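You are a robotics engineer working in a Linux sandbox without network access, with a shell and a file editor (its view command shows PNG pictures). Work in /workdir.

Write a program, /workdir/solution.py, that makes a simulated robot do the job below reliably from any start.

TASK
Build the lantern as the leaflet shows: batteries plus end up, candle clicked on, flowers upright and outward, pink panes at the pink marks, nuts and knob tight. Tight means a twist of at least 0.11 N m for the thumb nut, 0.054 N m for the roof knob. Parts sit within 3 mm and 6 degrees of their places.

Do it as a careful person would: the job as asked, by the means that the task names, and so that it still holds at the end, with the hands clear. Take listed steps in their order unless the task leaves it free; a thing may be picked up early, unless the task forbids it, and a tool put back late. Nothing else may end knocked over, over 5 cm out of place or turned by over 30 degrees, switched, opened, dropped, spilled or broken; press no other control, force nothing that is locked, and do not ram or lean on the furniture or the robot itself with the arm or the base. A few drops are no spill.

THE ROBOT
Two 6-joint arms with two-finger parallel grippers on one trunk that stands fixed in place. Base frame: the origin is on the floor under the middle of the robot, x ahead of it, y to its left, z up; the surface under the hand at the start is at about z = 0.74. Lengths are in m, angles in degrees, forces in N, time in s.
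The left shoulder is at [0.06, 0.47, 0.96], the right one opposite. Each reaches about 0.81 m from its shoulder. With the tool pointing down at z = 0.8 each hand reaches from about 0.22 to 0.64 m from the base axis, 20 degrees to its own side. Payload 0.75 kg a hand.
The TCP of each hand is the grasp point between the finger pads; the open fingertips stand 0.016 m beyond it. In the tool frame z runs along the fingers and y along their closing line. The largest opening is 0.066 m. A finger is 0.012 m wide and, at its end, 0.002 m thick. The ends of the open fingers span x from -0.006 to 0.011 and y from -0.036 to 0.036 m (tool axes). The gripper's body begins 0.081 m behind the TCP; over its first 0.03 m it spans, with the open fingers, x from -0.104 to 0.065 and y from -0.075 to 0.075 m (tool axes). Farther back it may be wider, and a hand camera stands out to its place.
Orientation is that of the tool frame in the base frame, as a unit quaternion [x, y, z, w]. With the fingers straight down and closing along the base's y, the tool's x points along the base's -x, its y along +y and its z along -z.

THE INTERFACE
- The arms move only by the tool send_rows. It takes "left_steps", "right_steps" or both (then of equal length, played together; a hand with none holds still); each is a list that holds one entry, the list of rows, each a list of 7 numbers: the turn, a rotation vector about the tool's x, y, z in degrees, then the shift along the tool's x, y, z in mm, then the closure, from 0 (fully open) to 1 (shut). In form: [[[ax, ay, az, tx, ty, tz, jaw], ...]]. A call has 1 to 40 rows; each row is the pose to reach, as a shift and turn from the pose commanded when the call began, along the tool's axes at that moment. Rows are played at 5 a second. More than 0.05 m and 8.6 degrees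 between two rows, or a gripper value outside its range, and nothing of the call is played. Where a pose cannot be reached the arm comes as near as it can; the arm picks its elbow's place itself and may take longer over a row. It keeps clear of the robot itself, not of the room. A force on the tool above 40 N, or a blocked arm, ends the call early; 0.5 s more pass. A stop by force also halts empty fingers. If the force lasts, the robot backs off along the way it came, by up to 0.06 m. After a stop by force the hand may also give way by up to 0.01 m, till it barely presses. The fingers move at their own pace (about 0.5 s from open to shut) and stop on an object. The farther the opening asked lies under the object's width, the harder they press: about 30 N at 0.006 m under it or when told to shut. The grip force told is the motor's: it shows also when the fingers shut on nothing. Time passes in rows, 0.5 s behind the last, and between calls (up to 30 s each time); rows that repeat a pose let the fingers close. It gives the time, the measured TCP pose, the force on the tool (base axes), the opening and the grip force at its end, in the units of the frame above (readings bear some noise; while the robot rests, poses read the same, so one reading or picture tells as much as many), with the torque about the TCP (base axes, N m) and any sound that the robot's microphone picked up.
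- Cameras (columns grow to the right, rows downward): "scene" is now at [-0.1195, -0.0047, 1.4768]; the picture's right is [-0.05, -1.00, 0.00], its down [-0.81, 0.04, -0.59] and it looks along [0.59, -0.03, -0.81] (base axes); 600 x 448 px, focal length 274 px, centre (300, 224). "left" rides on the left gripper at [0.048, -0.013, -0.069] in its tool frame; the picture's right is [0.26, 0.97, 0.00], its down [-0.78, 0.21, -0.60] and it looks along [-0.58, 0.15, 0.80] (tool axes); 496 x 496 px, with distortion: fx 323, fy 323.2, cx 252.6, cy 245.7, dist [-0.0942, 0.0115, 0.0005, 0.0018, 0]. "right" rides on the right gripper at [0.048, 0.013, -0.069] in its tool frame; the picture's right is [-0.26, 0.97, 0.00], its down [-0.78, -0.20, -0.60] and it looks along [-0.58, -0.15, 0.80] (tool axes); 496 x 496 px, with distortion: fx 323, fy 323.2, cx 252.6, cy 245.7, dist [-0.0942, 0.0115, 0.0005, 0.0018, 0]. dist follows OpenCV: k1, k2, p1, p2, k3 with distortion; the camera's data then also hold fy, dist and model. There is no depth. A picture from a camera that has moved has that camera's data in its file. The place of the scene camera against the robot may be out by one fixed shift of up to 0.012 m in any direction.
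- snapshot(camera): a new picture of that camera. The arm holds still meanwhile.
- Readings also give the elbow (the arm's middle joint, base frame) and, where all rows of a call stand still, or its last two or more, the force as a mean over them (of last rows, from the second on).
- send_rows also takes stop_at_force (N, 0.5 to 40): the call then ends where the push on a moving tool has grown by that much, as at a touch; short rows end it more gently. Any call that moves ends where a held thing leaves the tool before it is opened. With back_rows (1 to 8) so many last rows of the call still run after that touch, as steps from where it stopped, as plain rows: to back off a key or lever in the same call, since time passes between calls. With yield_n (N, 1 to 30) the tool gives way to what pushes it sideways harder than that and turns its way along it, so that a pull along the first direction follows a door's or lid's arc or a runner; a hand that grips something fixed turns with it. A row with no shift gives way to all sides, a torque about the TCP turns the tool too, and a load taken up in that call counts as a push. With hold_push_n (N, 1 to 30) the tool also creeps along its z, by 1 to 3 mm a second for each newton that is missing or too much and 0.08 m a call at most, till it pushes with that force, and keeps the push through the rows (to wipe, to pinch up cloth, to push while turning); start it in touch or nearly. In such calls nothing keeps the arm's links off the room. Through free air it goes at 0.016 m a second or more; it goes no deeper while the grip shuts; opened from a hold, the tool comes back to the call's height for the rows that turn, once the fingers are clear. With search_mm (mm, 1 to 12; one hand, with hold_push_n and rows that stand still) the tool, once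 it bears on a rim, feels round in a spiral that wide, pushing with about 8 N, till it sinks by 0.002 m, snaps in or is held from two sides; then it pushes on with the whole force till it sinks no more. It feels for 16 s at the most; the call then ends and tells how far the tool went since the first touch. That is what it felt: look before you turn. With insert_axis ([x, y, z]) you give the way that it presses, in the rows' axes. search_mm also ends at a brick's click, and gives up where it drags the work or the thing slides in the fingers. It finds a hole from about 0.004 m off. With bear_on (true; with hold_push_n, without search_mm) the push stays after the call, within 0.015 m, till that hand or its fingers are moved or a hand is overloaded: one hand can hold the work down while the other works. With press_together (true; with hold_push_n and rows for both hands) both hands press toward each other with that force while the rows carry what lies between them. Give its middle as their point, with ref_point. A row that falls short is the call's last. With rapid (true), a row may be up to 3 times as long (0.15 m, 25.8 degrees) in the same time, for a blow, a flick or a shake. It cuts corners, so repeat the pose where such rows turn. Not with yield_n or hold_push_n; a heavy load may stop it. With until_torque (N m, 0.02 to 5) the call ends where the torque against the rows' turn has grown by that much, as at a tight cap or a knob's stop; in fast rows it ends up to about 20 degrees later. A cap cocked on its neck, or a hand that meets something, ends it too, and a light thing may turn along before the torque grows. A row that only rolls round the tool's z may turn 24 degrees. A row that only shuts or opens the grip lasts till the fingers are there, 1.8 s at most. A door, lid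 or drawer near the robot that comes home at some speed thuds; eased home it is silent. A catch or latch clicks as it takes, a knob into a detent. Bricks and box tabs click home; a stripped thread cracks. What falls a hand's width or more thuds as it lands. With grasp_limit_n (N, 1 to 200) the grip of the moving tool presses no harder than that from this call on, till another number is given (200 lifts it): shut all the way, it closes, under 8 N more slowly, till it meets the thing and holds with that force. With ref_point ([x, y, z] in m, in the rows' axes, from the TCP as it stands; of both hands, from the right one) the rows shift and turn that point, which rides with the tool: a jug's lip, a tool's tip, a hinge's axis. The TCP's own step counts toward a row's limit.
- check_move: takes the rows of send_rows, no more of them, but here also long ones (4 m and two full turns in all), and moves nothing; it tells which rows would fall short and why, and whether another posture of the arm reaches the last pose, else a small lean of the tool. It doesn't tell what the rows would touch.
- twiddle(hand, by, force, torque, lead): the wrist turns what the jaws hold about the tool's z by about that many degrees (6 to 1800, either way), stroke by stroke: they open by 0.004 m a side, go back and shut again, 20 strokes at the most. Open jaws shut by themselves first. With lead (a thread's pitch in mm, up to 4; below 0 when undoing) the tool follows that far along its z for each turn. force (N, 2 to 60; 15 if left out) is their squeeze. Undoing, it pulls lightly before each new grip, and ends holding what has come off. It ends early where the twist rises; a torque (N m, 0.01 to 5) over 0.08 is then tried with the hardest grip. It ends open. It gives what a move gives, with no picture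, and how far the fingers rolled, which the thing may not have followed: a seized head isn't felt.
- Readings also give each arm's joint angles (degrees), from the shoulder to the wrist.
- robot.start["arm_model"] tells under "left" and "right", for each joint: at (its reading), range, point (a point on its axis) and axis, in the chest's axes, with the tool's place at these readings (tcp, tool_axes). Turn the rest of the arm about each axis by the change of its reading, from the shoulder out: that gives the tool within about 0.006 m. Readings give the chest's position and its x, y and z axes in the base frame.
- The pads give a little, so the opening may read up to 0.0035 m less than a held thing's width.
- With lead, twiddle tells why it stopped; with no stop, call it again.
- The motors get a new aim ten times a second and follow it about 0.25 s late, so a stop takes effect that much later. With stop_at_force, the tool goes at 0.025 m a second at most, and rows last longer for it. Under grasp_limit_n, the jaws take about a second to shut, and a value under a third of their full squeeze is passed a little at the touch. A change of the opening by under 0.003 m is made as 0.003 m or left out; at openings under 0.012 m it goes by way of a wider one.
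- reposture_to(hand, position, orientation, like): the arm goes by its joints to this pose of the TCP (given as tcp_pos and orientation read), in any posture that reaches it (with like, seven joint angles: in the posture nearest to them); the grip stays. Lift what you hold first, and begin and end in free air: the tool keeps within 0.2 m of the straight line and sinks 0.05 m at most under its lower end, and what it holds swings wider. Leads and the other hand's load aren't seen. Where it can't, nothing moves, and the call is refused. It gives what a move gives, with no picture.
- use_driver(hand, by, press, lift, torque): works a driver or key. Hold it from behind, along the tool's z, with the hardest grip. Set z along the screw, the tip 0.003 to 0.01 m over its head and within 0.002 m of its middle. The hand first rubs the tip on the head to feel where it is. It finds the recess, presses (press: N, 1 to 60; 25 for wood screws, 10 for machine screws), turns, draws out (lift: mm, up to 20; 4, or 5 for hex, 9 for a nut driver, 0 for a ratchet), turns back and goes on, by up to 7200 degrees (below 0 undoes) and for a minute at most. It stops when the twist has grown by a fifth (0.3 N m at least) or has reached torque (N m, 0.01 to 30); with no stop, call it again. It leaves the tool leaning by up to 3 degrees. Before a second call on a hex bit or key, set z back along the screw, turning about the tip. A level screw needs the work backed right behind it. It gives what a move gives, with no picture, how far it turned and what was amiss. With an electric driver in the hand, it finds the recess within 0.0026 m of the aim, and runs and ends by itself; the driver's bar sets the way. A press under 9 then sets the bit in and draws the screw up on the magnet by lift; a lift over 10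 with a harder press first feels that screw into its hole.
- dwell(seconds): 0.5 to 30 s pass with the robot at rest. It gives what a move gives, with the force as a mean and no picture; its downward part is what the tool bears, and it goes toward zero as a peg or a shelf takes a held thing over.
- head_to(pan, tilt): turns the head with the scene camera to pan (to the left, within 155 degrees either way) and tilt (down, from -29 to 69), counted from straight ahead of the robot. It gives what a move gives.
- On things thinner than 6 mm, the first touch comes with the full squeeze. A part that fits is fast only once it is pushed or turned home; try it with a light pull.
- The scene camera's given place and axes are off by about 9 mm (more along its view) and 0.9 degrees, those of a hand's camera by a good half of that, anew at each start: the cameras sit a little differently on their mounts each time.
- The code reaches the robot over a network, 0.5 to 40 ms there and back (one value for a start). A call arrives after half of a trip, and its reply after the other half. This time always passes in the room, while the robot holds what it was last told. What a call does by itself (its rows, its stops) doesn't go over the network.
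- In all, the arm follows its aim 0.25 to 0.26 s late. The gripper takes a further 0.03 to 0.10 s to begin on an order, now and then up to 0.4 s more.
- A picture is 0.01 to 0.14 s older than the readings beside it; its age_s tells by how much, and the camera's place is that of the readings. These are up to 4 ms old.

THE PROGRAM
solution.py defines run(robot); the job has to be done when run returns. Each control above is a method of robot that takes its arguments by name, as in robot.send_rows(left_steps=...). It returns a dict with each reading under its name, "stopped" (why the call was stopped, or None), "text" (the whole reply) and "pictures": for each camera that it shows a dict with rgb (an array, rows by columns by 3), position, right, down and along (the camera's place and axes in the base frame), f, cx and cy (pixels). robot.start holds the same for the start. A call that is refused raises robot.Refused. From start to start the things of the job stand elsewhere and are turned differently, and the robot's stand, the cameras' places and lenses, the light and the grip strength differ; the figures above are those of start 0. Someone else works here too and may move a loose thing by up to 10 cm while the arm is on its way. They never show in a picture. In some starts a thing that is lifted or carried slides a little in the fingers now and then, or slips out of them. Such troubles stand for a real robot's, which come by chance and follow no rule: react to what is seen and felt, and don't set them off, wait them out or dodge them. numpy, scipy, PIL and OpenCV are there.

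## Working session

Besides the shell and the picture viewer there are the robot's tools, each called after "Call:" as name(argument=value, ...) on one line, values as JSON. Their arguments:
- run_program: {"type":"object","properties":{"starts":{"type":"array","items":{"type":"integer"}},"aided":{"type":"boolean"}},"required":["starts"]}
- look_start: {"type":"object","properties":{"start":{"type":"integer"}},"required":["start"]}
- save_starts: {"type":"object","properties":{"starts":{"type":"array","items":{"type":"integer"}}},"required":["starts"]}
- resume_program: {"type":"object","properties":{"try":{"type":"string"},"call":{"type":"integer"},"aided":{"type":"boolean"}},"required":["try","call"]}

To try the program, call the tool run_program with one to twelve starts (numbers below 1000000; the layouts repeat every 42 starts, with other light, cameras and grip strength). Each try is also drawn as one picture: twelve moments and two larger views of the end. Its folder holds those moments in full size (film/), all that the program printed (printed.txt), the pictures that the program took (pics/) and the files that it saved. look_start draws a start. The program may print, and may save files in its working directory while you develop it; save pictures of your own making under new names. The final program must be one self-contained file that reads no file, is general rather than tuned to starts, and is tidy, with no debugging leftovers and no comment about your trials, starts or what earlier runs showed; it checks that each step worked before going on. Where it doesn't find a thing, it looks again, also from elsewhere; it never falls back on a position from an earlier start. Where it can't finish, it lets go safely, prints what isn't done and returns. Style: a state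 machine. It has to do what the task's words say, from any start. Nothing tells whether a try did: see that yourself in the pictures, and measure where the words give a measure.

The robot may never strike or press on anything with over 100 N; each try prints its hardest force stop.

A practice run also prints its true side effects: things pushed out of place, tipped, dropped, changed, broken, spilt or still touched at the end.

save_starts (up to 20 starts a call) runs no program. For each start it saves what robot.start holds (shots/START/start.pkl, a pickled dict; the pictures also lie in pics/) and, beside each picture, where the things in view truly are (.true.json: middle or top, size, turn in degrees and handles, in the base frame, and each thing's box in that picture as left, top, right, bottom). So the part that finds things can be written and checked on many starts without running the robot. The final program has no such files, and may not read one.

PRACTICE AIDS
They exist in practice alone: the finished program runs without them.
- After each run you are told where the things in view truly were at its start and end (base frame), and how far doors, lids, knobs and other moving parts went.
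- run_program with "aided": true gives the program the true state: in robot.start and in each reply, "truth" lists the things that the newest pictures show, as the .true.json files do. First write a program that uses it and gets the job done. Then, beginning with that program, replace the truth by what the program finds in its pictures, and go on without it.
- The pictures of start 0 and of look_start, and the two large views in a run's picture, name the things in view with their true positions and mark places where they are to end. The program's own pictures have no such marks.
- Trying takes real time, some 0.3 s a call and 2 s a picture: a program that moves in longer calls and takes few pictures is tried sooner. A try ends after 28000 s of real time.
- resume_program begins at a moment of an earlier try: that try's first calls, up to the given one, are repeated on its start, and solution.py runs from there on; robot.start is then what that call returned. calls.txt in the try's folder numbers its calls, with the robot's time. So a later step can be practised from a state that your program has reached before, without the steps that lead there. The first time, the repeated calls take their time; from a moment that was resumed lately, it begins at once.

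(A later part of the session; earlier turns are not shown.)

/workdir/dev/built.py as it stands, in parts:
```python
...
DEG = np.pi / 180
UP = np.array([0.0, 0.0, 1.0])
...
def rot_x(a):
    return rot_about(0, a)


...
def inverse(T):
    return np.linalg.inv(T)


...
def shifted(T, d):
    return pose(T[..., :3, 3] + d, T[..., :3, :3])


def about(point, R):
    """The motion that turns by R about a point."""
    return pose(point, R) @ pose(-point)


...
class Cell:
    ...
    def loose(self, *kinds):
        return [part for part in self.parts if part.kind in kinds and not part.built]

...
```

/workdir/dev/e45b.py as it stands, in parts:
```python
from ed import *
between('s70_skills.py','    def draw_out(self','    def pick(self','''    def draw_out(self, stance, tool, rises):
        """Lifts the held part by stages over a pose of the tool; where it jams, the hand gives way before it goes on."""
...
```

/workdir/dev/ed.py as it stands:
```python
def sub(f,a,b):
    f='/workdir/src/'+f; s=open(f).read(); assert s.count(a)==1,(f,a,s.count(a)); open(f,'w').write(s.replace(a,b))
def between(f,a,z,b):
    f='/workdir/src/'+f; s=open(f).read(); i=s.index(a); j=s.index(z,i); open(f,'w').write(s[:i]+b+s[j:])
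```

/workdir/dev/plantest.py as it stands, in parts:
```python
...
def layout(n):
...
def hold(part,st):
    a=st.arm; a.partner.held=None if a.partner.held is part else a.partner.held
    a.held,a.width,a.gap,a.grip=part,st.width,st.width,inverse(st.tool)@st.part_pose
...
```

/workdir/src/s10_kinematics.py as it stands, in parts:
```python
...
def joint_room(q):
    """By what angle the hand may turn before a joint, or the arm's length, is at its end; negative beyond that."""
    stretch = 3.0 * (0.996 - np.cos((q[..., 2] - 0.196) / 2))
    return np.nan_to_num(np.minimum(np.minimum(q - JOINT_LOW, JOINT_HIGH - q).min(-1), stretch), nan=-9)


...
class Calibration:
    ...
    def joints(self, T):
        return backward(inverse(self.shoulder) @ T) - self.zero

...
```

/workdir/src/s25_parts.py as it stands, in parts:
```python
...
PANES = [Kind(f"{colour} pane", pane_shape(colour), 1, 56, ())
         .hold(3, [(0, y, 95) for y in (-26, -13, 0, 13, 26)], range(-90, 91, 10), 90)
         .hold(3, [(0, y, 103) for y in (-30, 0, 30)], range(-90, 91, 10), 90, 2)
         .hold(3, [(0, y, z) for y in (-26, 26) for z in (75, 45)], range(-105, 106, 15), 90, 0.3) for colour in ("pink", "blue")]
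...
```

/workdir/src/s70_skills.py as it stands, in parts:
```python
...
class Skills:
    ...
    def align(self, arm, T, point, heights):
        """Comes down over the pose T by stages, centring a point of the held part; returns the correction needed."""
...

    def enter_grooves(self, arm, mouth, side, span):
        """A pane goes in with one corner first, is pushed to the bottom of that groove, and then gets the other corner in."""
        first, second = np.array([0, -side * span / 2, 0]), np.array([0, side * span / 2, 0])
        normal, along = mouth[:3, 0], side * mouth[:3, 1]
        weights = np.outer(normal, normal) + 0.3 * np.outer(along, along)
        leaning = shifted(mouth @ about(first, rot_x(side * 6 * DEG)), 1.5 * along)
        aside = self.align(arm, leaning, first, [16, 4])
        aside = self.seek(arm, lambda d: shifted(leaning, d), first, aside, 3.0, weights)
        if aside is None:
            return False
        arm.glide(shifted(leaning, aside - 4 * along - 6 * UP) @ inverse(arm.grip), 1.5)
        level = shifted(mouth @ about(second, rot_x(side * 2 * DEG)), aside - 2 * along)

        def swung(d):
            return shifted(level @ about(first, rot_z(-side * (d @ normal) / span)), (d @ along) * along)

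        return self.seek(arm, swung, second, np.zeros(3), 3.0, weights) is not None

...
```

```bash
cd /workdir; cat runs/049_start234/printed.txt | head -30; head -5 runs/049_start234/calls.txt; grep -n -i "left the tool\|leaves\|slip\|thud" runs/049_start234/calls.txt | head; ls runs/049_start234 | head; cat src/s57*
```

```text
Trouble: no free way for the right arm
The battery holder is in its place.
Trouble: the battery slipped out of the fingers
The battery is in its place.
Trouble: the battery is not where it was
Trouble: found no battery
Trouble: found no battery
Trouble: found no battery
Trouble: the battery is not where it was
Trouble: found no battery
Trouble: found no battery
Trouble: found no battery
Trouble: found no way to bring the battery to its place
Trouble: the battery is not where it was
Not done: battery, candle, corner post, corner post, corner post, corner post, pink pane, blue pane, blue pane, pink pane, top frame, thumb nut, thumb nut, thumb nut, thumb nut, roof, roof knob
1 1.9 s reposture_to
2 3.3 s reposture_to
3 4.4 s head_to
4 4.4 s snapshot
5 5.9 s check_move
calls.txt
film
film.png
pics
printed.txt
solution.py
from s55_cell import *


# ---------------------------------------------------------------- looking with the hands' cameras

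def base_doubt(shift, turn):
    """The covariance of the unknowns that comes from the base alone, for a move in mm and degrees."""
    return np.diag(np.r_[np.zeros(36), shift, shift, turn * DEG] ** 2)


class Eyes:
    """Takes pictures, and by them keeps both arms' calibration and the base's place up to date (a Kalman filter)."""

    def __init__(self, cell):
        self.cell = cell
        self.cov = np.diag(np.r_[Calibration.DOUBT, Calibration.DOUBT, 0, 0, 0] ** 2) + base_doubt(3, 1.5)
        self.looks, self.misses = dict.fromkeys(HANDS, 0), 0
        self.mats = dict.fromkeys(HANDS, np.array([125.0, 135, 145]))

    def columns(self, arm):
        return slice(0, 18) if arm.hand == "left" else slice(18, 36)

    @property
    def base_lost(self):
        """Whether the last pictures that should have shown the base did not."""
        return self.misses > 1

    def disturb(self, shift=2.0):
        """The base lies loose on the mat, and may have been moved."""
        self.cov += base_doubt(shift, 0.5 * shift)

    def update(self, H, S, found, info):
        """Takes in a fit whose prior S came from the unknowns by H; without info only the estimate moves."""
        gain = self.cov @ H.T @ np.linalg.inv(S)
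        x = gain @ found
        if info is not None:
            self.cov = self.cov - gain @ (S - np.linalg.inv(np.linalg.inv(S) + info)) @ gain.T
            self.cov = (self.cov + self.cov.T) / 2
        for arm in self.cell.arms:
            arm.cal.adjust(x[self.columns(arm)])
        self.move_base(x[36:])

    def move_base(self, x):
        """Shifts the base and all that is built on it by x[:2], and turns it by x[2]."""
        move = nudged(self.cell.base.pose, np.r_[x[:2], 0, 0, 0, x[2]]) @ inverse(self.cell.base.pose)
        for part in self.cell.parts:
            if part.built:
                part.pose = move @ part.pose

    def see_fingers(self, arm, picture):
        """The fingers' edges tell where the camera sits on the tool."""
        H = np.zeros((6, 39))
        H[:, self.columns(arm)][:, 12:] = -lever(-arm.cal.mount[:3, 3])
        S = H @ self.cov @ H.T + spread(0.3, 0.02)
        match = Fit([(picture, arm.cal.mount, [])], [(finger_edges(arm.gap), np.eye(4))]).solve(np.eye(4), S)
        if match.share > 0.55:
            self.update(H, S, offset(match.pose, np.eye(4)), match.info)

    def match_landmark(self, arm, picture, landmark, cov):
        """Fits "base", "racks" or the whole "kit" in the camera's frame; returns the match, and H and S for an update."""
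        cell, C = self.cell, arm.cal.camera(arm.q)
        group = {"racks": [cell.racks], "base": [(p.shape, p.pose) for p in cell.parts if p.built and p.kind in (BASE, FRAME)],
                 "kit": [cell.racks] + [(p.shape, p.pose) for p in cell.parts if p.pose is not None and not cell.holder(p)]}[landmark]
        back = inverse(C)
        H = np.zeros((6, 39))
        H[:, self.columns(arm)] = -arm.cal.slopes(arm.q)
        if landmark == "base":
            H[:, 36:] = lever(C[:3, 3] - cell.base.pose[:3, 3])[:, [0, 1, 5]]
        H = turned(back[:3, :3]) @ H
        S = H @ cov @ H.T + spread(0.35, 0.09) * (25 if landmark == "kit" else 1)
        others = [t for t in cell.things() if t is not cell.ground and all(t[1] is not T for _, T in group)]
        others += [t for a in cell.arms for t in cell.burden(a)]
        fit = Fit([(picture, np.eye(4), [(s, back @ T) for s, T in others])], [(s, back @ T) for s, T in group])
        return fit.solve(np.eye(4), S, 12 if np.trace(S[:3, :3]) > 100 else 3), H, S

    def see_landmark(self, arm, picture, landmark, doubt=0.0, least=0.42):
        """Fits a landmark, with a doubt added to that of the unknowns.

        Returns the share of edges found, or None if too few are in sight; from a share of least on, the fit is taken in.
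        """
        cell, cov = self.cell, self.cov + doubt
        for rough in (True, False):
            match, H, S = self.match_landmark(arm, picture, landmark, cov)
            if match.count < (60 if np.trace(S[:3, :3]) < 100 else 200):
                return None
            if match.share < least:
                return match.share
            found, camera = offset(match.pose, np.eye(4)), arm.cal.camera(arm.q) @ inverse(match.pose)
            rough, base = rough and length(found[3:]) > DEG, cell.base.pose
            self.cov = cov
            self.update(H, S, found, None if rough else match.info)
            if not rough:
                picture.camera = cell.base.pose @ inverse(base) @ camera if landmark == "base" else camera
                return match.share

    def find_base(self, arm, picture):
        """Looks for a base that is not where it was, ever farther off and at ever greater turns; returns the share of edges found, or 0."""
        base, camera = self.cell.base, arm.cal.camera(arm.q)
        before = base.pose
        tries = [(8, 0, 0, 0), (35, 0, 0, 0)] + [(20, 0, 0, turn) for turn in (-9, 9, -18, 18)]
        tries += [(25, *move) for move in itertools.product((0, -70, 70), (0, -70, 70), (0, -15, 15, -30, 30))] * self.base_lost
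        for shift, x, y, turn in tries:
            self.move_base(np.array([x, y, turn * DEG]))
            match = self.match_landmark(arm, picture, "base", self.cov + base_doubt(shift, 3))[0]
            if match.count > 200 and match.share > 0.36:
                self.move_base(offset(camera @ match.pose @ inverse(camera) @ base.pose, base.pose)[[0, 1, 5]])
                share = self.see_landmark(arm, picture, "base", base_doubt(3, 1.5), 0.55) or 0
                if share > 0.55:
                    return share
            self.move_base(offset(before, base.pose)[[0, 1, 5]])
        return 0.0

    def look(self, arm, picture=None):
        """Takes a picture with an arm's camera and finds where it was taken from."""
        cell = self.cell
        picture = picture or cell.snapshot(arm.hand)
        if not arm.held and self.looks[arm.hand] < 5:
            self.see_fingers(arm, picture)
        columns = np.arange(39)[self.columns(arm)]
        self.cov[columns[6:12], columns[6:12]] += (0.008 * DEG) ** 2
        picture.camera = arm.cal.camera(arm.q)
        picture.hands = [t for a in cell.arms for t in cell.burden(a, cell.parts)]
        shares = picture.shares
        if self.looks[arm.hand] < 3:
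            shares["kit"] = self.see_landmark(arm, picture, "kit")
        if self.looks[arm.hand] or (shares["kit"] or 0) > 0.42:
            shares.update((landmark, self.see_landmark(arm, picture, landmark)) for landmark in ("racks", "base"))
        if shares.get("base") is not None:
            if shares["base"] < 0.42:
                shares["base"] = max(shares["base"], self.find_base(arm, picture))
            self.misses = 0 if shares["base"] > 0.42 else self.misses + int(shares["base"] < 0.25)
        self.looks[arm.hand] += int((shares.get("base") or 0) > 0.5)
        picture.mat = self.see_mat(arm, picture)
        return picture

    def see_mat(self, arm, picture):
        """The colour of the bare mat, in this picture if it shows enough of it."""
        x, y = combinations(np.arange(MAT[0] + 15, MAT[1] - 10, 20), np.arange(MAT[2] + 15, MAT[3] - 10, 20))
        points = np.c_[x, y, 0 * x + 1]
        points = points[picture.shows(points, self.cell.things() + [t for arm in self.cell.arms for t in self.cell.burden(arm)], -0.5)]
        if len(points) > 40:
            self.mats[arm.hand] = np.median(picture.colours(points), axis=0)
        return self.mats[arm.hand]

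    def viewpoints(self, arm, target, points, distances, elevation, avoid, seen_through, reserved):
        """Free postures from which the camera, aimed at the target, sees most points, not along the lines to avoid."""
        cell = self.cell
        heading, dip, roll, distance = combinations(np.arange(0, 360, 20) * DEG, np.arange(10, 90, 12) * DEG,
                                                    np.arange(0, 360, 30) * DEG, distances)
        R = aimed(heading, np.pi / 2 - dip, roll)
        sight = R[..., 2]
        cameras = pose(target - distance[:, None] * sight, R @ rot_x(-14 * DEG))
        q = arm.cal.joints(cameras @ inverse(arm.cal.mount))
        cost = 2.5 * np.abs(dip - elevation * DEG) + 0.25 * np.abs(q - arm.aim).sum(1) + 0.002 * distance
        for line in avoid:
            cost += 3 * np.abs(sight @ unit(line)) ** 2
        order = np.flatnonzero(joint_room(q) > 3 * DEG)
        order = order[np.argsort(cost[order])]
        things, found = cell.things(seen_through) + cell.burden(arm.partner, seen_through), []
        for batch in np.array_split(order, len(order) // 40 + 1):
            if not len(batch) or len(found) > 100 or (len(found) > 5 and cost[batch[0]] > min(found)[0]):
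                break
            for k in batch[cell.room(arm, q[batch], 22.0, reserved) >= 22]:
                eye, Q = cameras[k, :3, 3], apply(inverse(cameras[k]), points)
                hidden = np.abs(Q[:, :2]).max(1) > 0.75 * Q[:, 2]
                for shape, T in things + [(arm.shape, arm.cal.tool(q[k])), (FOREARM_SHAPE, arm.cal.forearm(q[k]))]:
                    hidden |= shape.hides(apply(inverse(T), eye), apply(inverse(T), points - 2 * sight[k]))
                found.append((cost[k] + 8 * hidden.mean(), k))
        return [q[k] for _, k in sorted(found)]

    def watch(self, arm, target, points, elevation=30, avoid=(), seen_through=(), distances=(160, 210, 270), reserved=()):
        """Takes a picture of the points from a good place, if the hand is free and finds one."""
        if arm.held:
            return None
        self.cell.open_hand(arm, WIDEST)
        target, points = np.asarray(target, float), np.asarray(points, float)
        postures = self.viewpoints(arm, target, points, distances, elevation, avoid, seen_through, reserved)
        for q in postures[:2] + postures[2:20:4]:
            if self.cell.try_going(arm, q):
                return self.look(arm)
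        return None

    def base_marks(self):
        return apply(self.cell.base.pose, np.vstack([square(0, 0, DECK + 1, 150, 150), ring(0, 0, DECK + 1, 70, 4)]))

    def measure(self, part, pictures, prior, cov, keep=3):
        """Fits a part's pose to pictures."""
        others = [thing for thing in self.cell.things([part]) if thing is not self.cell.ground]
        slack = 0.3, 1 / length(np.ptp(part.shape.skin, axis=0))
        return Fit([(p, p.camera, others + p.hands) for p in pictures], [(part.shape, np.eye(4))], slack).solve(prior, cov, keep)
```

```bash
cd /workdir; ls shots | tr '\n' ' '; cat dev/plantest.py; cat dev/harness.py; cat /tmp/pm.py
```

```text
0 1 10 11 12 13 14 15 16 17 18 19 2 20 21 22 23 24 25 26 27 28 29 3 30 31 32 33 34 35 36 37 38 39 4 40 41 42 43 44 45 46 47 5 6 7 8 9 from harness import *
import s80_job
def layout(n):
    st,T=shot(n); rb=Rb(); rb.start=st; rb.n=0; b=Builder(rb); cell=b.cell; kit=kit_of(T); sc=Picture(st['pictures']['scene']); find_kit(sc)
    cell.lay_out(pose(kit),find_leaflet(sc))
    for a in cell.arms: a.q=a.aim=cell.rest_posture(a)
    for t in T:
        k=KINDS[t['name']]; p=next((p for p in cell.lost() if p.kind is k),None)
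        if p:
            p.pose=true_pose(t,kit); c=np.array(t['centre'])*1e3-kit
            if 3<t['tilt']<60:
                h=np.pi if c[0]<-195 else 0 if c[0]>125 else np.sign(c[1])*np.pi/2; R=rot_z(h)@rot_y(t['tilt']*DEG)@rot_z(-h)@p.pose[:3,:3]; p.pose=pose(c-R[:,2]*t['size'][2]*500,R)
    return b
def hold(part,st):
    a=st.arm; a.partner.held=None if a.partner.held is part else a.partner.held
    a.held,a.width,a.gap,a.grip=part,st.width,st.width,inverse(st.tool)@st.part_pose
def simulate(b,last=99):
    cell=b.cell; out=[]; s80_job.note=lambda *a:None; state=b.choose; word=''; n=0
    while b.goals and n<last:
        t=time.time(); name=state.__name__
        try:
            if name=='choose':
                word=b.goal.kind.name[-4:]+':'
                if not b.candidates(): p=cell.loose(b.goal.kind)[0]; p.pose,p.built=b.goal.pose,True; b.advance(); continue
                state=state()
            elif name=='inspect': state=b.plan
            elif name=='clear': out.append('clear'); state=state()
            elif name=='plan':
                state=state()
                if state.__name__=='pick' and isinstance(b.goal,Goal): word+=f'{b.planner.chain[0]:.1f}'
            elif name=='pick': hold(b.part,b.move); word+=b.move.arm.hand[0].upper()+(f'({b.move.cost:.0f})' if b.move.cost>4 else ''); state=b.plan
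            elif name=='hand_over': hold(b.part,b.move[1]); word+='h'; state=b.plan
            elif name=='set_down':
                b.part.pose=b.move.part_pose; b.move.arm.held=None; word+=f's{b.part.middle.round().astype(int).tolist()}'.replace(' ',''); b.goal.done=True; state=b.plan
            elif name=='place':
                b.part.pose=b.goal.pose; b.part.built=b.goal.parent.kind is not STAND; b.move.arm.held=None; word+=(f'p({b.move.cost:.0f})' if b.move.cost>3.5 else '')+(f'd{b.goal.drop}' if b.goal.drop>24 else ''); state=b.advance
            elif name=='advance': out.append(word); n+=1; state=state()
        except Trouble as e:
            word+=f'FAIL{b.part.middle.round()}{e}'; out.append(word); n+=1
            for a in cell.arms: a.held=None
            if isinstance(b.goal,Goal): b.part.pose,b.part.built=b.goal.pose,True
            state=b.advance()
        if time.time()-t>6: word+=f'<{time.time()-t:.0f}s>'
    return out
if __name__=='__main__':
  for n in map(int,sys.argv[1:]):
    b=layout(n); t0=time.time(); out=simulate(b)
    print(n,' '.join(out),f'{time.time()-t0:.0f}s',flush=True)
import sys; sys.path.insert(0,'/workdir/src')
from s80_job import *
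import pickle,time
np.set_printoptions(precision=2,suppress=True,linewidth=200)
KINDS={'battery holder':HOLDER,'battery':BATTERY,'corner post':POST,'pink flower pane':PANES[0],'blue flower pane':PANES[1],'top frame':FRAME,'lantern roof':ROOF,'candle':CANDLE,'thumb nut':NUT,'roof knob':KNOB}
def kit_of(truth):
    fr=[t for t in truth if t['name']=='top frame'][0]['centre']; return np.array([fr[0]*1e3+90,fr[1]*1e3-300,751.])
def true_pose(t,kit):
    R=rot_z(t['yaw']*DEG+np.pi/2)
    if t['tilt']>60: R=R@rot_y(np.pi/2)
    return pose(np.array(t['centre'])*1e3-kit-R[:,2]*t['size'][2]*500,R)
def P(t,kit): return Part(KINDS[t['name']],true_pose(t,kit))
from show import sheet,gam
def overlay(p,C,group,hide=(),s=2,col=(255,0,0),im=None,g=0.65,rad=12):
    if im is None: im=cv2.resize(gam(p.rgb,g),None,fx=s,fy=s,interpolation=cv2.INTER_CUBIC)
    for shape,T in group:
        Pts,D=Fit([(p,C,list(hide))],[(shape,np.eye(4))]).visible(T,3000)[0]
        for u in p.project(apply(inverse(C)@T,Pts)): cv2.circle(im,tuple(np.int32((u*s+(s-1)/2)*16)),rad,col,-1,16,4)
    return im
import json
def shot(n):
    st=pickle.load(open(f'/workdir/shots/{n}/start.pkl','rb')); T={}
    for c in('scene','left','right'):
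        for t in json.load(open(f'/workdir/shots/{n}/pics/000_{c}.true.json'))['things']: T[t['name'],tuple(t['centre'])]=t
    return st,list(T.values())
class Rb: pass
class Proxy:
    """Counts and logs the calls."""
    def __init__(s,robot,n=0): s.r,s.n,s.start,s.Refused,s.truth,s.log=robot,n,robot.start,robot.Refused,{},[]
    def __getattr__(s,name):
        f=getattr(s.r,name)
        def g(**k):
            r=f(**k); s.n+=1
            if r.get('truth'): s.truth=r['truth']
            if name=='check_move':
                if 'short' in r['text']: print('   ?? call',s.n,r['text'][:10],r['text'][r['text'].find('(row'):][:90])
            elif name!='snapshot':
                s.log.append((s.n,name,{a:b for a,b in r.items() if a not in('pictures','truth')},k))
                if r.get('stopped'): print('   !! call',s.n,'stopped:',r['stopped'])
                for l in r['text'].split('\n'):
                    if 'out of reach' in l or 'sound' in l.lower() or 'heard' in l.lower(): print('   !! call',s.n,l)
            return r
        return g
class Keep(pickle.Pickler):
    def persistent_id(s,o):
        if isinstance(o,Proxy): return 'robot'
        for n,k in KINDS.items():
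            if o is k: return 'k'+n
            if o is k.shape: return 's'+n
        if o is BASE: return 'B'
        if o is STAND: return 'T'
        if o is STAND.shape: return 't'
        if o is BASE.shape: return 'b'
        if isinstance(o,dict) and 'pictures' in o and 'text' in o: return 'reply'
def save_state(name,obj):
    with open(name,'wb') as f: Keep(f).dump(obj)
def load_state(name,robot):
    class U(pickle.Unpickler):
        def persistent_load(s,i): return robot if i=='robot' else STAND if i=='T' else STAND.shape if i=='t' else BASE if i=='B' else BASE.shape if i=='b' else {} if i=='reply' else KINDS[i[1:]] if i[0]=='k' else KINDS[i[1:]].shape
    o=U(open(name,'rb')).load()
    e=o.eyes if isinstance(o,Builder) else o[0] if isinstance(o,tuple) and isinstance(o[0],Eyes) else None
    if e and not hasattr(e,'misses'):
        e.misses=0; e.cell.home=np.zeros(3); e.cell.leaflet=e.cell.fixed[3:]
        if isinstance(o,Builder):
            o.planner.failed=[]
            for g in o.goals: g.tried=False
    if isinstance(o,Builder):
        for g in o.goals: g.cleared=getattr(g,'cleared',False)
    return o
COUNT=[0]
def dump_fit(pictures,T,part,tag,n):
    """Saves crops of the pictures with the fitted outline."""
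    ims=[]
    for p in pictures:
        Q=apply(inverse(p.camera),apply(T,part.kind.middle)); uv=p.project(Q); r=min(260,max(35,length(part.shape.skin-part.kind.middle).max()*1.3)*p.focal[0]/max(Q[2],20)); px=400; s=px/(2*r)
        uv=np.clip(uv,min(r,248),max(496-r,248)) if p.size[0]>400 else uv
        M=np.array([[s,0,px/2-s*uv[0]],[0,s,px/2-s*uv[1]]]); im=cv2.warpAffine(gam(p.rgb,.6),M,(px,px),flags=cv2.INTER_CUBIC)
        Pts,D=Fit([(p,p.camera,p.hands)],[(part.shape,np.eye(4))]).visible(T,500)[0]
        for u in p.project(apply(inverse(p.camera)@T,Pts)): cv2.circle(im,tuple(np.int32((M@[*u,1])*16)),12,(255,0,0),-1,16,4)
        cv2.putText(im,f'c{n} {tag}',(4,16),0,.5,(0,255,0),1); ims.append(im)
    if ims: cv2.imwrite(f'fit{n:04d}_{COUNT[0]:03d}.jpg',np.hstack(ims)[...,::-1]); COUNT[0]+=1
def instrument():
    """Saves the state before every look, and an overlay of every fit."""
    look,measure=Eyes.look,Eyes.measure
    def look2(self,arm,picture=None):
        picture=picture or self.cell.snapshot(arm.hand)
        d=dict(rgb=cv2.imencode('.png',picture.rgb)[1],f=picture.focal[0],fy=picture.focal[1],cx=picture.centre[0],cy=picture.centre[1],dist=picture.dist,position=picture.told[:3,3]/1000,right=picture.told[:3,0],down=picture.told[:3,1],along=picture.told[:3,2])
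        save_state(f'look{self.cell.robot.n:04d}{arm.hand[0]}.pkl',(self,arm,d))
        return look(self,arm,picture)
    def measure2(self,part,pictures,*a,**k):
        m=measure(self,part,pictures,*a,**k); dump_fit(pictures,m.pose,part,f'{m.share:.2f}',self.cell.robot.n); return m
    Eyes.look,Eyes.measure=look2,measure2
    identify=Finder.identify
    def identify2(self,kinds,point,pictures,without=(),hints=()):
        s=identify(self,kinds,point,pictures,without,hints)
        if s: dump_fit([v[0] for v in self.views(point,s.kind.radius,pictures,without)],s.pose,Part(s.kind,s.pose),f'id {s.edges:.2f} {s.colour:.2f}',self.cell.robot.n)
        return s
    Finder.identify=identify2
import glob
def rundir(r): return sorted(glob.glob(f'/workdir/runs/{r}') or glob.glob(f'/workdir/runs/{r}*'))[-1]
def load_look(run,n):
    eyes,arm,d=load_state(glob.glob(f'{rundir(run)}/look{n:04d}?.pkl')[0],None); d['rgb']=cv2.imdecode(d['rgb'],1); return eyes,arm,Picture(d)
def fitdims(make,x,views,T,cov,steps=(.7,.3,.15),slack=(0.3,0)):
    x=np.array(x,float); vs=[(p,p.camera,getattr(p,'hide',[])) for p in views]; T0=T
    def score(x,T):
        m=Fit(vs,[(make(*x),np.eye(4))],slack).refine(T,T0,cov,(2,1.6,1.6)); return m.share,m.pose,m.shares
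    T=Fit(vs,[(make(*x),np.eye(4))],slack).solve(T,cov,8).pose
    best,T,sh=score(x,T)
    for st in steps:
        for rep in range(3):
            better=False
            for i in range(len(x)):
                for d in(st,-st,2*st,-2*st):
                    y=x.copy(); y[i]+=d; s,T2,s2=score(y,T)
                    if s>best+1e-4: best,x,T,sh=s,y,T2,s2; better=True; break
            if not better: break
    print('dims',x.round(2),'share',sh,'pose',T[:3,3],T[:3,2]); return x,T
def crops(views,shape,T,half,px=500,g=.7,mid=(0,0,8),dots=True):
    ims=[]
    for p in views:
        Q=apply(inverse(p.camera),apply(T,mid)); uv=p.project(Q); r=half*p.focal[0]/Q[2]; s=px/2/r
        M=np.array([[s,0,px/2-s*uv[0]],[0,s,px/2-s*uv[1]]]); im=cv2.warpAffine(gam(p.rgb,g),M,(px,px),flags=cv2.INTER_CUBIC)
        Pts,D=Fit([(p,p.camera,getattr(p,'hide',[]))],[(shape,np.eye(4))]).visible(T,3000)[0]
        for u in p.project(apply(inverse(p.camera)@T,Pts)) if dots else (): cv2.circle(im,tuple(np.int32((M@[*u,1])*16)),14,(255,0,0),-1,16,4)
        ims.append(im)
    return ims
SURV=[0,1,2,3,7,11,16,22,27,33,38,41]
def survey(n,run='036'):
    d=pickle.load(open(f'/workdir/runs/{run}_start{n}/survey.pkl','rb')); rb=Rb(); rb.start=d['start']
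    cell=Cell(rb); sc=Picture(d['scene']); find_kit(sc); cell.lay_out(d['kit'],find_leaflet(sc)); return d,cell,Eyes(cell)
def set_view(cell,o):
    for a,q,g in zip(cell.arms,o['q'],o['gap']): a.q,a.aim,a.gap=q,q,g
    data=dict(o['data']); data['rgb']=cv2.imdecode(data['rgb'],1)
    return cell.arms[HANDS.index(o['hand'])],Picture(data)
def surv(n):
    d,cell,eyes,pics=load_state(f'/workdir/v/surv{n}.pkl',None); out=[]
    for o,C,hands,shares,mat in pics:
        arm,p=set_view(cell,o); p.camera,p.hands,p.shares,p.mat=C,hands,shares,mat; out.append(p.cut())
    for a in cell.arms: a.q=a.aim=cell.rest_posture(a)
    kit=kit_of(d['truth']); return d,cell,eyes,out,[P(t,kit) for t in d['truth'] if t['name'] in KINDS]

def dev_run(robot,resume=None,until=None):
    """Runs the builder with logging and a checkpoint at each choose."""
    robot=Proxy(robot,resume[1] if resume else 0); instrument(); t0=time.time()
    b=load_state(f'{rundir(resume[0])}/ck{resume[1]}.pkl',robot) if resume else Builder(robot)
    for name in ('choose','plan','screw','verify','search'):
        def wrapped(self,f=getattr(Builder,name),name=name):
            self.resume_at=name; save_state(f'ck{robot.n}.pkl',self)
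            if name=='choose':
                note('  time',int(time.time()-t0),'cpu',int(time.process_time()))
                if until is not None and 19-len(self.goals)>=until: return self.finish
            return f(self)
        wrapped.__name__=name; setattr(Builder,name,wrapped)
    try: b.run(getattr(b,b.resume_at) if resume else b.locate_kit)
    finally: pickle.dump(robot.log,open('log.pkl','wb'))
    import resource; print('calls',robot.n,'time',int(time.time()-t0),'cpu',int(time.process_time()),'MB',resource.getrusage(0).ru_maxrss//1024,'goals left',len(b.goals))

def solids_overlay(p,C,things,s=2,g=.6,col=(255,0,0)):
    im=cv2.resize(gam(p.rgb,g),None,fx=s,fy=s,interpolation=cv2.INTER_CUBIC)
    for shape,T in things:
        Q=apply(inverse(C)@T,shape.skin); Q=Q[p.inside(Q)]
        for u in p.project(Q): cv2.circle(im,tuple(np.int32((u*s+(s-1)/2)*16)),14,col,-1,16,4)
    return im
def view(run,n,s=1.6):
    eyes,arm,p=load_look(run,n); cell=eyes.cell; p=eyes.look(arm,p)
    return solids_overlay(p,p.camera,[t for a in cell.arms for t in cell.burden(a)[1:]]+[(cell.base.shape,cell.base.pose)],s)
import sys,glob,os,re
from PIL import Image,ImageDraw
def table(run):
    calls=[l.split() for l in open(f'/workdir/runs/{run}/calls.txt')]
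    snaps=[(int(c[0]),float(c[1])) for c in calls if c[3]=='snapshot']
    pics=sorted((f for f in glob.glob(f'/workdir/runs/{run}/pics/*.png') if not os.path.basename(f).startswith('000')),key=lambda f:int(os.path.basename(f).split('_')[0]))
    return snaps,pics
if __name__=='__main__':
    run,a,b=sys.argv[1],int(sys.argv[2]),int(sys.argv[3]); cols=int(sys.argv[4]) if sys.argv[4:] else 3
    snaps,pics=table(run); print(len(snaps),len(pics))
    sel=[(s,p) for s,p in zip(snaps,pics) if a<=s[0]<=b]
    w=1500//cols
    S=Image.new('RGB',(w*cols,w*((len(sel)+cols-1)//cols)))
    for k,(s,p) in enumerate(sel):
        im=Image.open(p).convert('RGB').point(lambda v:int(255*(v/255)**.7)).resize((w,w)); ImageDraw.Draw(im).text((4,4),f'{s} {os.path.basename(p)}',fill=(0,255,0)); S.paste(im,(k%cols*w,k//cols*w))
    S.save('/tmp/a.png')
```

```bash
cd /workdir; for r in runs/04[456]*; do awk -v r=$r '/\] place LED|\] place candle/{p=1} /\] (verify|recover)/{p=0} p&&/entered|down/{printf "%s | ", $0} END{print "  <<" r}' $r/printed.txt | sed 's/  */ /g' | cut -c1-420; done
```

```text
 entered [2.26 1.72 0.52] | entered [1.51 0.82 0.46] | entered [-0.1 -1.04 0.67] | entered [-2.93 -1.16 -7.4 ] | down 13.25 [0.99 0.86 6.52] | entered [ 1.94 -1.01 -5.08] | down 13.25 [-0.08 -1.57 1.22] | down -4.0 [ 0.84 -0.21 1.32] | <<runs/044_start101
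 entered [ 1.19 -0.09 -5. ] | down 13.25 [-0.24 1.03 0.04] | down -4.0 [1.09 2.1 0.63] | <<runs/044_start107
 entered [-1.21 0.67 -4.07] | down 13.25 [-0.81 2. -0.27] | down -4.0 [-0.55 2.04 1.14] | <<runs/044_start110
 entered [-0.49 2.56 -5.94] | down 13.25 [ 1.27 5.97 19.23] | entered [ 0.38 1.14 -6.81] | down 13.25 [ 3.23 5.9 19.57] | entered [ 1.09 0.05 -7.34] | down 13.25 [-1.12 -0.79 0.06] | down -4.0 [0.64 1.37 1.66] | <<runs/044_start114
 entered [ 1.24 -1.95 -7.16] | down 13.25 [-1.05 -1.41 -4.13] | down -4.0 [-0.01 -0.22 0.7 ] | <<runs/044_start119
 entered [ 1.22 2.34 -3.76] | down 13.25 [ 6.02 5.03 21.09] | entered [ 1.66 0.93 -3.24] | down 13.25 [ 6.68 3.73 21.75] | entered [1.8 2.52 0.19] | entered [-0.15 -0.07 0.16] | entered [ 0.05 -0.12 0.03] | entered [0.1 0.6 0.18] | entered [-0.25 -2.22 -7.78] | down 13.25 [ 0.22 -0.26 -1.27] | down -4.0 [1.2 1.11 0.7 ] | <<runs/044_start122
 entered [ 2.19 0.25 -4.64] | down 13.25 [ 7.09 2.04 21.23] | entered [ 3.66 2.37 -0.02] | entered [ 0.33 -1.68 -0.09] | entered [-1.44 -0.68 -4.54] | down 13.25 [-0.96 -1.03 0.42] | down -4.0 [2. 0.47 0.74] | <<runs/044_start123
 entered [ 0.18 0.13 -6.12] | down 13.25 [ 0.77 -1.38 0.79] | down -4.0 [ 1.6 -2.4 0.26] | <<runs/044_start86
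 entered [ 0.41 -1.77 -4.63] | down 13.25 [ 5.15 -4.6 20.42] | entered [ 2.19 -0.48 -3.18] | down 13.25 [ 6.79 -3.58 21.53] | entered [-0.15 -0.26 -6.83] | down 13.25 [-0.55 0.69 -0.4 ] | down -4.0 [ 1.48 -0.77 1.03] | <<runs/044_start89
 entered [-0.86 1.32 -7.46] | down 13.25 [-2.44 0.17 -1.79] | down -4.0 [1.45 1.59 0.88] | <<runs/044_start92
 entered [-1.26 -1.73 -9.04] | down 13.25 [2.01 3.36 7.69] | entered [ -2. -2.34 -10.71] | down 13.25 [1.14 1.76 2.89] | down -4.0 [1.4 1.54 0.85] | <<runs/044_start96
 entered [-0.26 -0.41 -9.61] | down 13.25 [-1.53 -0.17 -3.58] | down -4.0 [1.59 1.57 1.05] | <<runs/044_start98
 entered [ 1.41 -0.36 -7.87] | down 13.25 [-0.26 -2.1 -1.43] | down -4.0 [1.14 1.21 1. ] | <<runs/045_start126
 entered [ 1.16 0.68 -4.84] | down 13.25 [ 0.8 -1.43 0.88] | down -4.0 [ 0.37 -2.1 1.61] | <<runs/045_start132
 entered [ 0.5 0.51 -0.42] | entered [-0.34 -0.51 -5.35] | down 13.25 [-1.65 -0.42 -1.11] | down -4.0 [ 0.2 -1.52 0.94] | <<runs/045_start136
 entered [ 1.35 -1. -6.24] | down 13.25 [ 4.54 2.07 17.02] | entered [3.74 0.56 0.03] | entered [ 2. -0.61 0.1 ] | entered [-3.28 -0.51 -1.67] | entered [-1.62 0.31 -8.6 ] | down 13.25 [-0.48 1.99 3.98] | down -4.0 [0.76 0.78 0.83] | <<runs/045_start137
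 entered [-0.27 -1.19 -8.67] | down 13.25 [1.19 0.87 5.24] | down -4.0 [0.61 1.95 0.91] | <<runs/045_start139
 entered [ 2.13 -2.91 -10.04] | down 13.25 [-0.76 -0.67 -2.98] | down -4.0 [0.79 1.11 1.15] | <<runs/045_start140
 entered [-2.62 -0.27 -9.57] | down 13.25 [-1.75 0.66 -1.39] | down -4.0 [1.02 1.56 1.17] | <<runs/045_start143
 entered [ 0.85 -1.15 -4.48] | down 13.25 [ 2.06 -0.71 0.68] | down -4.0 [2.63 1.57 1.9 ] | <<runs/045_start144
 entered [ 0.97 0.04 -7.16] | down 13.25 [ 3.5 4.05 18.29] | entered [ 1.32 0.98 -5.54] | down 13.25 [ 4.35 5.58 19.21] | entered [ 0.18 -0.18 -6.46] | down 13.25 [-0.73 -0.62 -1.13] | down -4.0 [1.61 0.78 0.47] | <<runs/045_start145
 entered [-1.2 -0.89 -8.62] | down 13.25 [-1.6 -0.73 -0.81] | down -4.0 [0.99 1.66 0.67] | <<runs/045_start146
 entered [-1.68 0.31 -7.58] | down 13.25 [-2.15 1.12 -1.74] | down -4.0 [-0.59 1.71 1.21] | <<runs/045_start161
 entered [ 1.36 2.19 -3.7 ] | down 13.25 [ 5.26 3.39 21.57] | entered [ 0.69 1.06 -5.71] | down 13.25 [-0.76 0.18 -1.93] | down -4.0 [0.54 1.31 0.82] | <<runs/045_start164
 entered [ 0.47 0.35 -8.73] | down 13.25 [-1.13 -1.14 -1.57] | down -4.0 [0.83 1.32 1.19] | <<runs/046_start183
 entered [-0.68 0.36 -7.19] | down 13.25 [-1.47 0.12 0.13] | down -4.0 [0.63 1.2 0.71] | <<runs/046_start184
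 entered [ 0.55 0.78 -5.87] | down 13.25 [ 4.37 5.41 19.26] | entered [ 4.41 0.4 -2.09] | entered [-3.22 -0.74 -6.15] | down 13.25 [-0.33 -1.21 -1.16] | down -4.0 [ 1.64 -0.25 0.84] | <<runs/046_start187
 entered [ -1.02 -1.5 -10.11] | down 13.25 [-1.06 -1.12 -3.72] | down -4.0 [1.03 1.28 0.85] | <<runs/046_start189
 entered [ 2.18 -0.24 0.07] | entered [-1.43 2.19 -0.01] | entered [-0.14 -1.72 -2.36] | entered [-0.1 -1.03 -7.25] | down 13.25 [-0.92 2.6 0.34] | down -4.0 [0.43 2.11 1. ] | <<runs/046_start193
 entered [ 1.37 -0.64 -9.89] | down 13.25 [-1.16 0.27 -3.02] | down -4.0 [1.25 1.67 1.69] | <<runs/046_start195
 entered [ 0.68 -0.03 -5.82] | down 13.25 [ 0.43 -0.18 -0.65] | down -4.0 [1.71 1.73 0.55] | <<runs/046_start196
 entered [ 0.2 0.74 -5.63] | down 13.25 [ 3.92 2.52 19.72] | entered [ 2.09 2.91 -0.38] | entered [-2.26 -0.63 -3.33] | down 13.25 [-2.02 0.43 -2.02] | down -4.0 [0.38 0.77 0.51] | <<runs/046_start197
 entered [-2.37 -0.55 -9.21] | down 13.25 [-1.74 0.44 -2.57] | down -4.0 [0.06 1.58 1.25] | <<runs/046_start200
 entered [-0.47 -0.83 -8.21] | down 13.25 [-0.49 -1.13 -0.76] | down -4.0 [0.96 0.14 0.83] | <<runs/046_start202
 entered [ 1.99 1.2 -6.44] | down 13.25 [ 3.11 4.51 18.06] | entered [ 2.43 4.12 -0.38] | entered [-2.25 -1.94 -4.88] | down 13.25 [-2.05 -1.21 -2.84] | down -4.0 [1.04 0.84 0.73] | <<runs/046_start204
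 entered [-0.05 -0.02 -5.16] | down 13.25 [0.51 0.29 1.18] | down -4.0 [0.84 0.98 0.93] | <<runs/046_start205
```

```bash
cd /workdir; sed -n 150,330p runs/049_start234/calls.txt | awk '{printf "%s:%s:%s ", $1,$2,substr($4,1,4)}'; echo; for r in 043_start45 043_start51 043_start73 043_start82 044_start86 045_start132 045_start137 045_start143 045_start146 045_start161 046_start187 046_start195; do echo == $r; grep -B7 "slipped" runs/$r/printed.txt | grep "^\[\|!!\|slipped" | cut -c1-200; done
```

```text
150:263.5:chec 151:265.6:send 152:265.6:snap 153:267.9:chec 154:270.8:send 155:270.8:snap 156:271.3:chec 157:274.2:send 158:274.2:snap 159:277.6:chec 160:280.5:send 161:280.5:snap 162:280.9:chec 163:283.7:send 164:283.7:snap 165:287.4:chec 166:289.1:send 167:289.1:snap 168:289.3:chec 169:296.1:send 170:297.4:send 171:297.5:chec 172:303.0:send 173:303.0:snap 174:305.8:chec 175:309.9:send 176:309.9:snap 177:310.3:chec 178:315.2:send 179:315.2:snap 180:318.6:chec 181:324.1:send 182:324.4:chec 183:327.5:send 184:327.5:snap 185:327.9:chec 186:331.5:send 187:331.5:snap 188:333.5:chec 189:338.3:send 190:338.4:chec 191:342.6:send 192:342.6:snap 193:342.9:chec 194:348.0:send 195:348.0:snap 196:350.1:send 197:350.2:chec 198:353.5:send 199:353.5:snap 200:355.6:send 201:357.3:send 202:358.6:send 203:360.9:send 204:360.9:snap 205:361.8:chec 206:370.5:send 207:373.4:send 208:373.5:chec 209:377.4:send 210:377.4:snap 211:377.7:chec 212:377.7:snap 213:379.6:send 214:380.5:send 215:382.4:send 216:383.7:send 217:384.4:send 218:386.0:send 219:388.9:send 220:388.9:snap 221:389.1:snap 222:389.6:chec 223:393.5:send 224:394.7:send 225:395.1:chec 226:398.0:send 227:398.0:snap 228:398.6:chec 229:407.2:send 230:407.2:snap 231:407.7:chec 232:412.0:send 233:412.5:chec 234:415.6:send 235:415.6:snap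 236:416.1:chec 237:418.8:send 238:418.8:snap 239:420.7:chec 240:423.9:send 241:423.9:snap 242:424.5:chec 243:427.2:send 244:427.2:snap 245:430.2:chec 246:433.3:send 247:433.3:snap 248:433.5:chec 249:437.0:send 250:437.3:chec 251:440.2:send 252:440.3:snap 253:442.5:chec 254:445.6:send 255:445.6:snap 256:445.8:chec 257:449.9:send 258:450.3:chec 259:455.0:send 260:455.0:snap 261:457.9:chec 262:460.9:send 263:460.9:snap 264:461.4:chec 265:464.5:send 266:464.5:snap 267:468.6:chec 268:471.7:send 269:471.7:snap 270:472.2:chec 271:475.5:send 272:475.5:snap 273:480.0:chec 274:484.3:send 275:484.6:chec 276:487.9:send 277:487.9:snap 278:488.2:chec 279:491.5:send 280:491.8:chec 281:496.5:send 282:496.5:snap 283:501.2:chec 284:502.8:send 285:502.8:snap 286:503.3:chec 287:505.0:send 288:505.0:snap 289:508.0:chec 290:513.1:send 291:513.4:chec 292:516.5:send 293:516.5:snap 294:516.8:chec 295:519.9:send 296:520.2:chec 297:524.3:send 298:524.3:snap 299:528.9:chec 300:531.4:send 301:531.4:snap 302:531.9:chec 303:534.2:send 304:534.2:snap 305:539.2:chec 306:541.3:send 307:541.3:snap 308:541.9:chec 309:544.1:send 310:544.1:snap 311:548.7:chec 312:554.0:send 313:554.3:chec 314:557.4:send 315:557.4:snap 316:557.7:chec 317:560.8:send 318:561.1:chec 319:564.4:send 320:564.4:snap 321:569.0:chec 322:572.3:send 323:572.4:snap 324:572.6:chec 325:576.8:send 326:577.1:chec 327:579.8:send 328:579.8:snap 329:584.8:chec 330:587.5:send 
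== 043_start45
[339] plan corner post
[339] place corner post
   !! call 341 stopped: stopped in row 4 (left hand): the held thing left the tool; the commanded pose is now the measured one
Trouble: the corner post slipped out of the fingers
== 043_start51
[496] plan corner post
[496] pick corner post
   !! call 505 stopped: stopped in row 9 (left hand): the held thing left the tool; the commanded pose is now the measured one
Trouble: the corner post slipped out of the fingers
== 043_start73
[1464] plan roof knob
[1464] place roof knob
   !! call 1466 stopped: stopped in row 23 (right hand): the held thing left the tool; the commanded pose is now the measured one
Trouble: the roof knob slipped out of the fingers
== 043_start82
Trouble: the corner post slipped out of the fingers
== 044_start86
Trouble: the corner post slipped out of the fingers
== 045_start132
[232] plan corner post
[232] pick corner post
Trouble: the corner post slipped out of the fingers
== 045_start137
[648] plan thumb nut
[648] pick thumb nut
   !! call 656 stopped: stopped in row 7 (right hand): the held thing left the tool; the commanded pose is now the measured one
Trouble: the thumb nut slipped out of the fingers
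== 045_start143
[1658] plan roof
[1658] place roof
   !! call 1660 stopped: stopped in row 18 (left hand): the held thing left the tool; the commanded pose is now the measured one
   !! call 1660 heard: thud, thud, thud
Trouble: the roof slipped out of the fingers
== 045_start146
[231] plan corner post
[231] pick corner post
Trouble: the corner post slipped out of the fingers
== 045_start161
[1576] plan roof
[1576] pick roof
   !! call 1584 stopped: stopped in row 8 (left hand): the held thing left the tool; the commanded pose is now the measured one
Trouble: the roof slipped out of the fingers
== 046_start187
[1217] plan thumb nut
[1217] pick thumb nut
   !! call 1225 stopped: stopped in row 8 (right hand): the held thing left the tool; the commanded pose is now the measured one
Trouble: the thumb nut slipped out of the fingers
== 046_start195
[1022] plan thumb nut
[1022] place thumb nut
   !! call 1024 stopped: stopped in row 36 (right hand): the held thing left the tool; the commanded pose is now the measured one
Trouble: the thumb nut slipped out of the fingers
```

```bash
cd /workdir/dev; cat ed.py; sed -n 1,200p ../src/s10_kinematics.py | grep -n "def joint_room" -A14; cat > /tmp/lean.py <<'E'
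import sys; sys.path.insert(0,'/workdir/dev')
from plantest import *
import plantest
for n in map(int,sys.argv[1:]):
    b=layout(n)
    while b.goal.kind not in PANES:
        p=b.cell.loose(b.goal.kind)[0]; p.pose,p.built=b.goal.pose,True; b.goals.pop(0)
    out=[]
    state=b.choose
    s80_job.note=lambda *a:None
    while b.goal.kind in PANES:
        name=state.__name__
        if name in('choose','plan','clear'): state=state()
        elif name=='inspect': state=b.plan
        elif name=='pick': hold(b.part,b.move); state=b.plan
        elif name=='hand_over': hold(b.part,b.move[1]); state=b.plan
        elif name=='place':
            st,goal=b.move,b.goal; arm=st.arm
            mouth=shifted(goal.pose,goal.depth*UP); r=[]
            for side in (1,-1):
                first=np.array([0,-side*43.5,0]); L=shifted(mouth@about(first,rot_x(side*6*DEG)),1.5*side*mouth[:3,1])
                r.append(round(joint_room(arm.cal.joints(shifted(L,np.array([[16.],[-6]])*UP)@inverse(arm.grip))).min()/DEG))
            out.append((arm.hand[0],round(st.cost,1),r))
            b.part.pose=goal.pose; b.part.built=True; arm.held=None; b.goals.pop(0); b.regrips=0; state=b.choose
    print(n,out,flush=True)
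E
(python /tmp/lean.py 32 41 14 17 > /tmp/l1 &  python /tmp/lean.py 18 19 34 0 > /tmp/l2; wait); cat /tmp/l1 /tmp/l2
```

```text
def sub(f,a,b):
    f='/workdir/src/'+f; s=open(f).read(); assert s.count(a)==1,(f,a,s.count(a)); open(f,'w').write(s.replace(a,b))
def between(f,a,z,b):
    f='/workdir/src/'+f; s=open(f).read(); i=s.index(a); j=s.index(z,i); open(f,'w').write(s[:i]+b+s[j:])
41:def joint_room(q):
42-    """By what angle the hand may turn before a joint, or the arm's length, is at its end; negative beyond that."""
43-    stretch = 3.0 * (0.996 - np.cos((q[..., 2] - 0.196) / 2))
44-    return np.nan_to_num(np.minimum(np.minimum(q - JOINT_LOW, JOINT_HIGH - q).min(-1), stretch), nan=-9)
45-
46-
47-def camera_mount(hand):
48-    side = 1 if hand == "left" else -1
49-    axes = np.array([[side * 0.2563, 0.9666, 0], [-0.7757, side * 0.2052, -0.5967], [-0.5766, side * 0.153, 0.8025]])
50-    u, _, vt = np.linalg.svd(axes.T)
51-    return pose([47.8, -side * 12.7, -69.3], u @ vt)
52-
53-
54-class Calibration:
55-    """Where an arm and its camera truly are for given joint readings.
leaflet 0.66 [178.    57.86  -0.18   0.04   0.26  -5.74]
32 [('r', np.float64(3.2), [-1, 7]), ('r', np.float64(0.4), [12, 24]), ('r', np.float64(1.3), [13, 4]), ('r', np.float64(0.5), [21, 10])]
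leaflet 0.67 [216.81  35.84   0.05   0.01  -0.01  -4.43]
41 [('r', np.float64(3.2), [-1, 7]), ('r', np.float64(0.4), [12, 24]), ('r', np.float64(1.3), [13, 4]), ('r', np.float64(0.5), [21, 10])]
leaflet 0.71 [228.17  38.75   0.17   0.01  -0.12  -1.98]
14 [('r', np.float64(3.2), [-1, 7]), ('r', np.float64(0.4), [12, 24]), ('r', np.float64(1.3), [13, 4]), ('r', np.float64(0.5), [21, 10])]
leaflet 0.78 [176.73  59.05  -0.12   0.04   0.27   6.96]
17 [('r', np.float64(3.2), [-1, 7]), ('r', np.float64(0.4), [12, 24]), ('r', np.float64(1.3), [13, 4]), ('r', np.float64(0.5), [21, 10])]
leaflet 0.8 [226.5    9.69   0.16   0.01  -0.14  -5.55]
18 [('r', np.float64(3.2), [-1, 7]), ('r', np.float64(0.4), [12, 24]), ('r', np.float64(1.3), [13, 4]), ('r', np.float64(0.5), [21, 10])]
leaflet 0.55 [200.24  12.73   0.14  -0.01  -0.2    0.06]
19 [('r', np.float64(3.2), [-1, 7]), ('r', np.float64(0.4), [12, 24]), ('r', np.float64(1.3), [13, 4]), ('r', np.float64(0.5), [21, 10])]
leaflet 0.84 [207.98  60.24  -0.56  -0.08   0.83  -2.02]
34 [('r', np.float64(3.2), [-1, 7]), ('r', np.float64(0.4), [12, 24]), ('r', np.float64(1.3), [13, 4]), ('r', np.float64(0.5), [21, 10])]
leaflet 0.58 [175.2   79.63  -0.03   0.01  -0.01  -5.75]
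0 [('l', np.float64(1.3), [13, 4]), ('r', np.float64(0.4), [10, 21]), ('r', np.float64(2.1), [10, 4]), ('r', np.float64(0.4), [24, 12])]
```

```bash
cd /workdir/dev; python - <<'E'
from ed import *
between('s70_skills.py','    def enter_grooves','        first, second =','''    def enter_grooves(self, arm, mouth, side, span):
        """A pane goes in with one corner first, is pushed to the bottom of that groove, and then gets the other corner in.

        It leans to the given side, unless the arm has room for the other lean only.
        """
        leans = {s: shifted(mouth @ about((0, -s * span / 2, 0), rot_x(s * 6 * DEG)), 1.5 * s * mouth[:3, 1]) for s in (-1, 1)}
        room = {s: joint_room(arm.cal.joints(shifted(T, 16 * UP) @ inverse(arm.grip))) for s, T in leans.items()}
        side = -side if room[side] < min(DEG, room[-side]) else side
''')
sub('s70_skills.py','''        leaning = shifted(mouth @ about(first, rot_x(side * 6 * DEG)), 1.5 * along)
        aside = self.align(arm, leaning, first, [16, 4])''','''        leaning = leans[side]
        aside = self.align(arm, leaning, first, [16, 4])''')
E
grep -n "def about" -A4 ../src/s00_head.py; grep -n "def shifted" -A6 ../src/s00_head.py; for r in 044_start114 044_start122 045_start145 044_start89; do echo $r; grep -n "candle" ../runs/$r/printed.txt | head -12 | tr '\n' ';'; echo; done
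```

```text
81:def about(point, R):
82-    """The motion that turns by R about a point."""
83-    return pose(point, R) @ pose(-point)
84-
85-
77:def shifted(T, d):
78-    return pose(T[..., :3, 3] + d, T[..., :3, :3])
79-
80-
81-def about(point, R):
82-    """The motion that turns by R about a point."""
83-    return pose(point, R) @ pose(-point)
044_start114
184:[328] inspect candle;186:[336] plan candle;188:[336] pick candle;193:[345] plan candle;195:[345] place candle;212:[382] verify candle;215:[384] advance candle;
044_start122
115:[193] inspect candle;117:[201] plan candle;119:[201] pick candle;124:[209] plan candle;126:[209] place candle;150:[251] verify candle;153:[253] advance candle;
045_start145
109:[197] inspect candle;111:[206] plan candle;113:[206] pick candle;118:[214] plan candle;120:[214] place candle;138:[250] verify candle;142:[262] advance candle;
044_start89
98:[180] inspect candle;100:[189] plan candle;102:[189] pick candle;107:[197] plan candle;109:[197] hand_over candle;114:[213] plan candle;116:[213] place candle;134:[249] verify candle;137:[251] advance candle;
```

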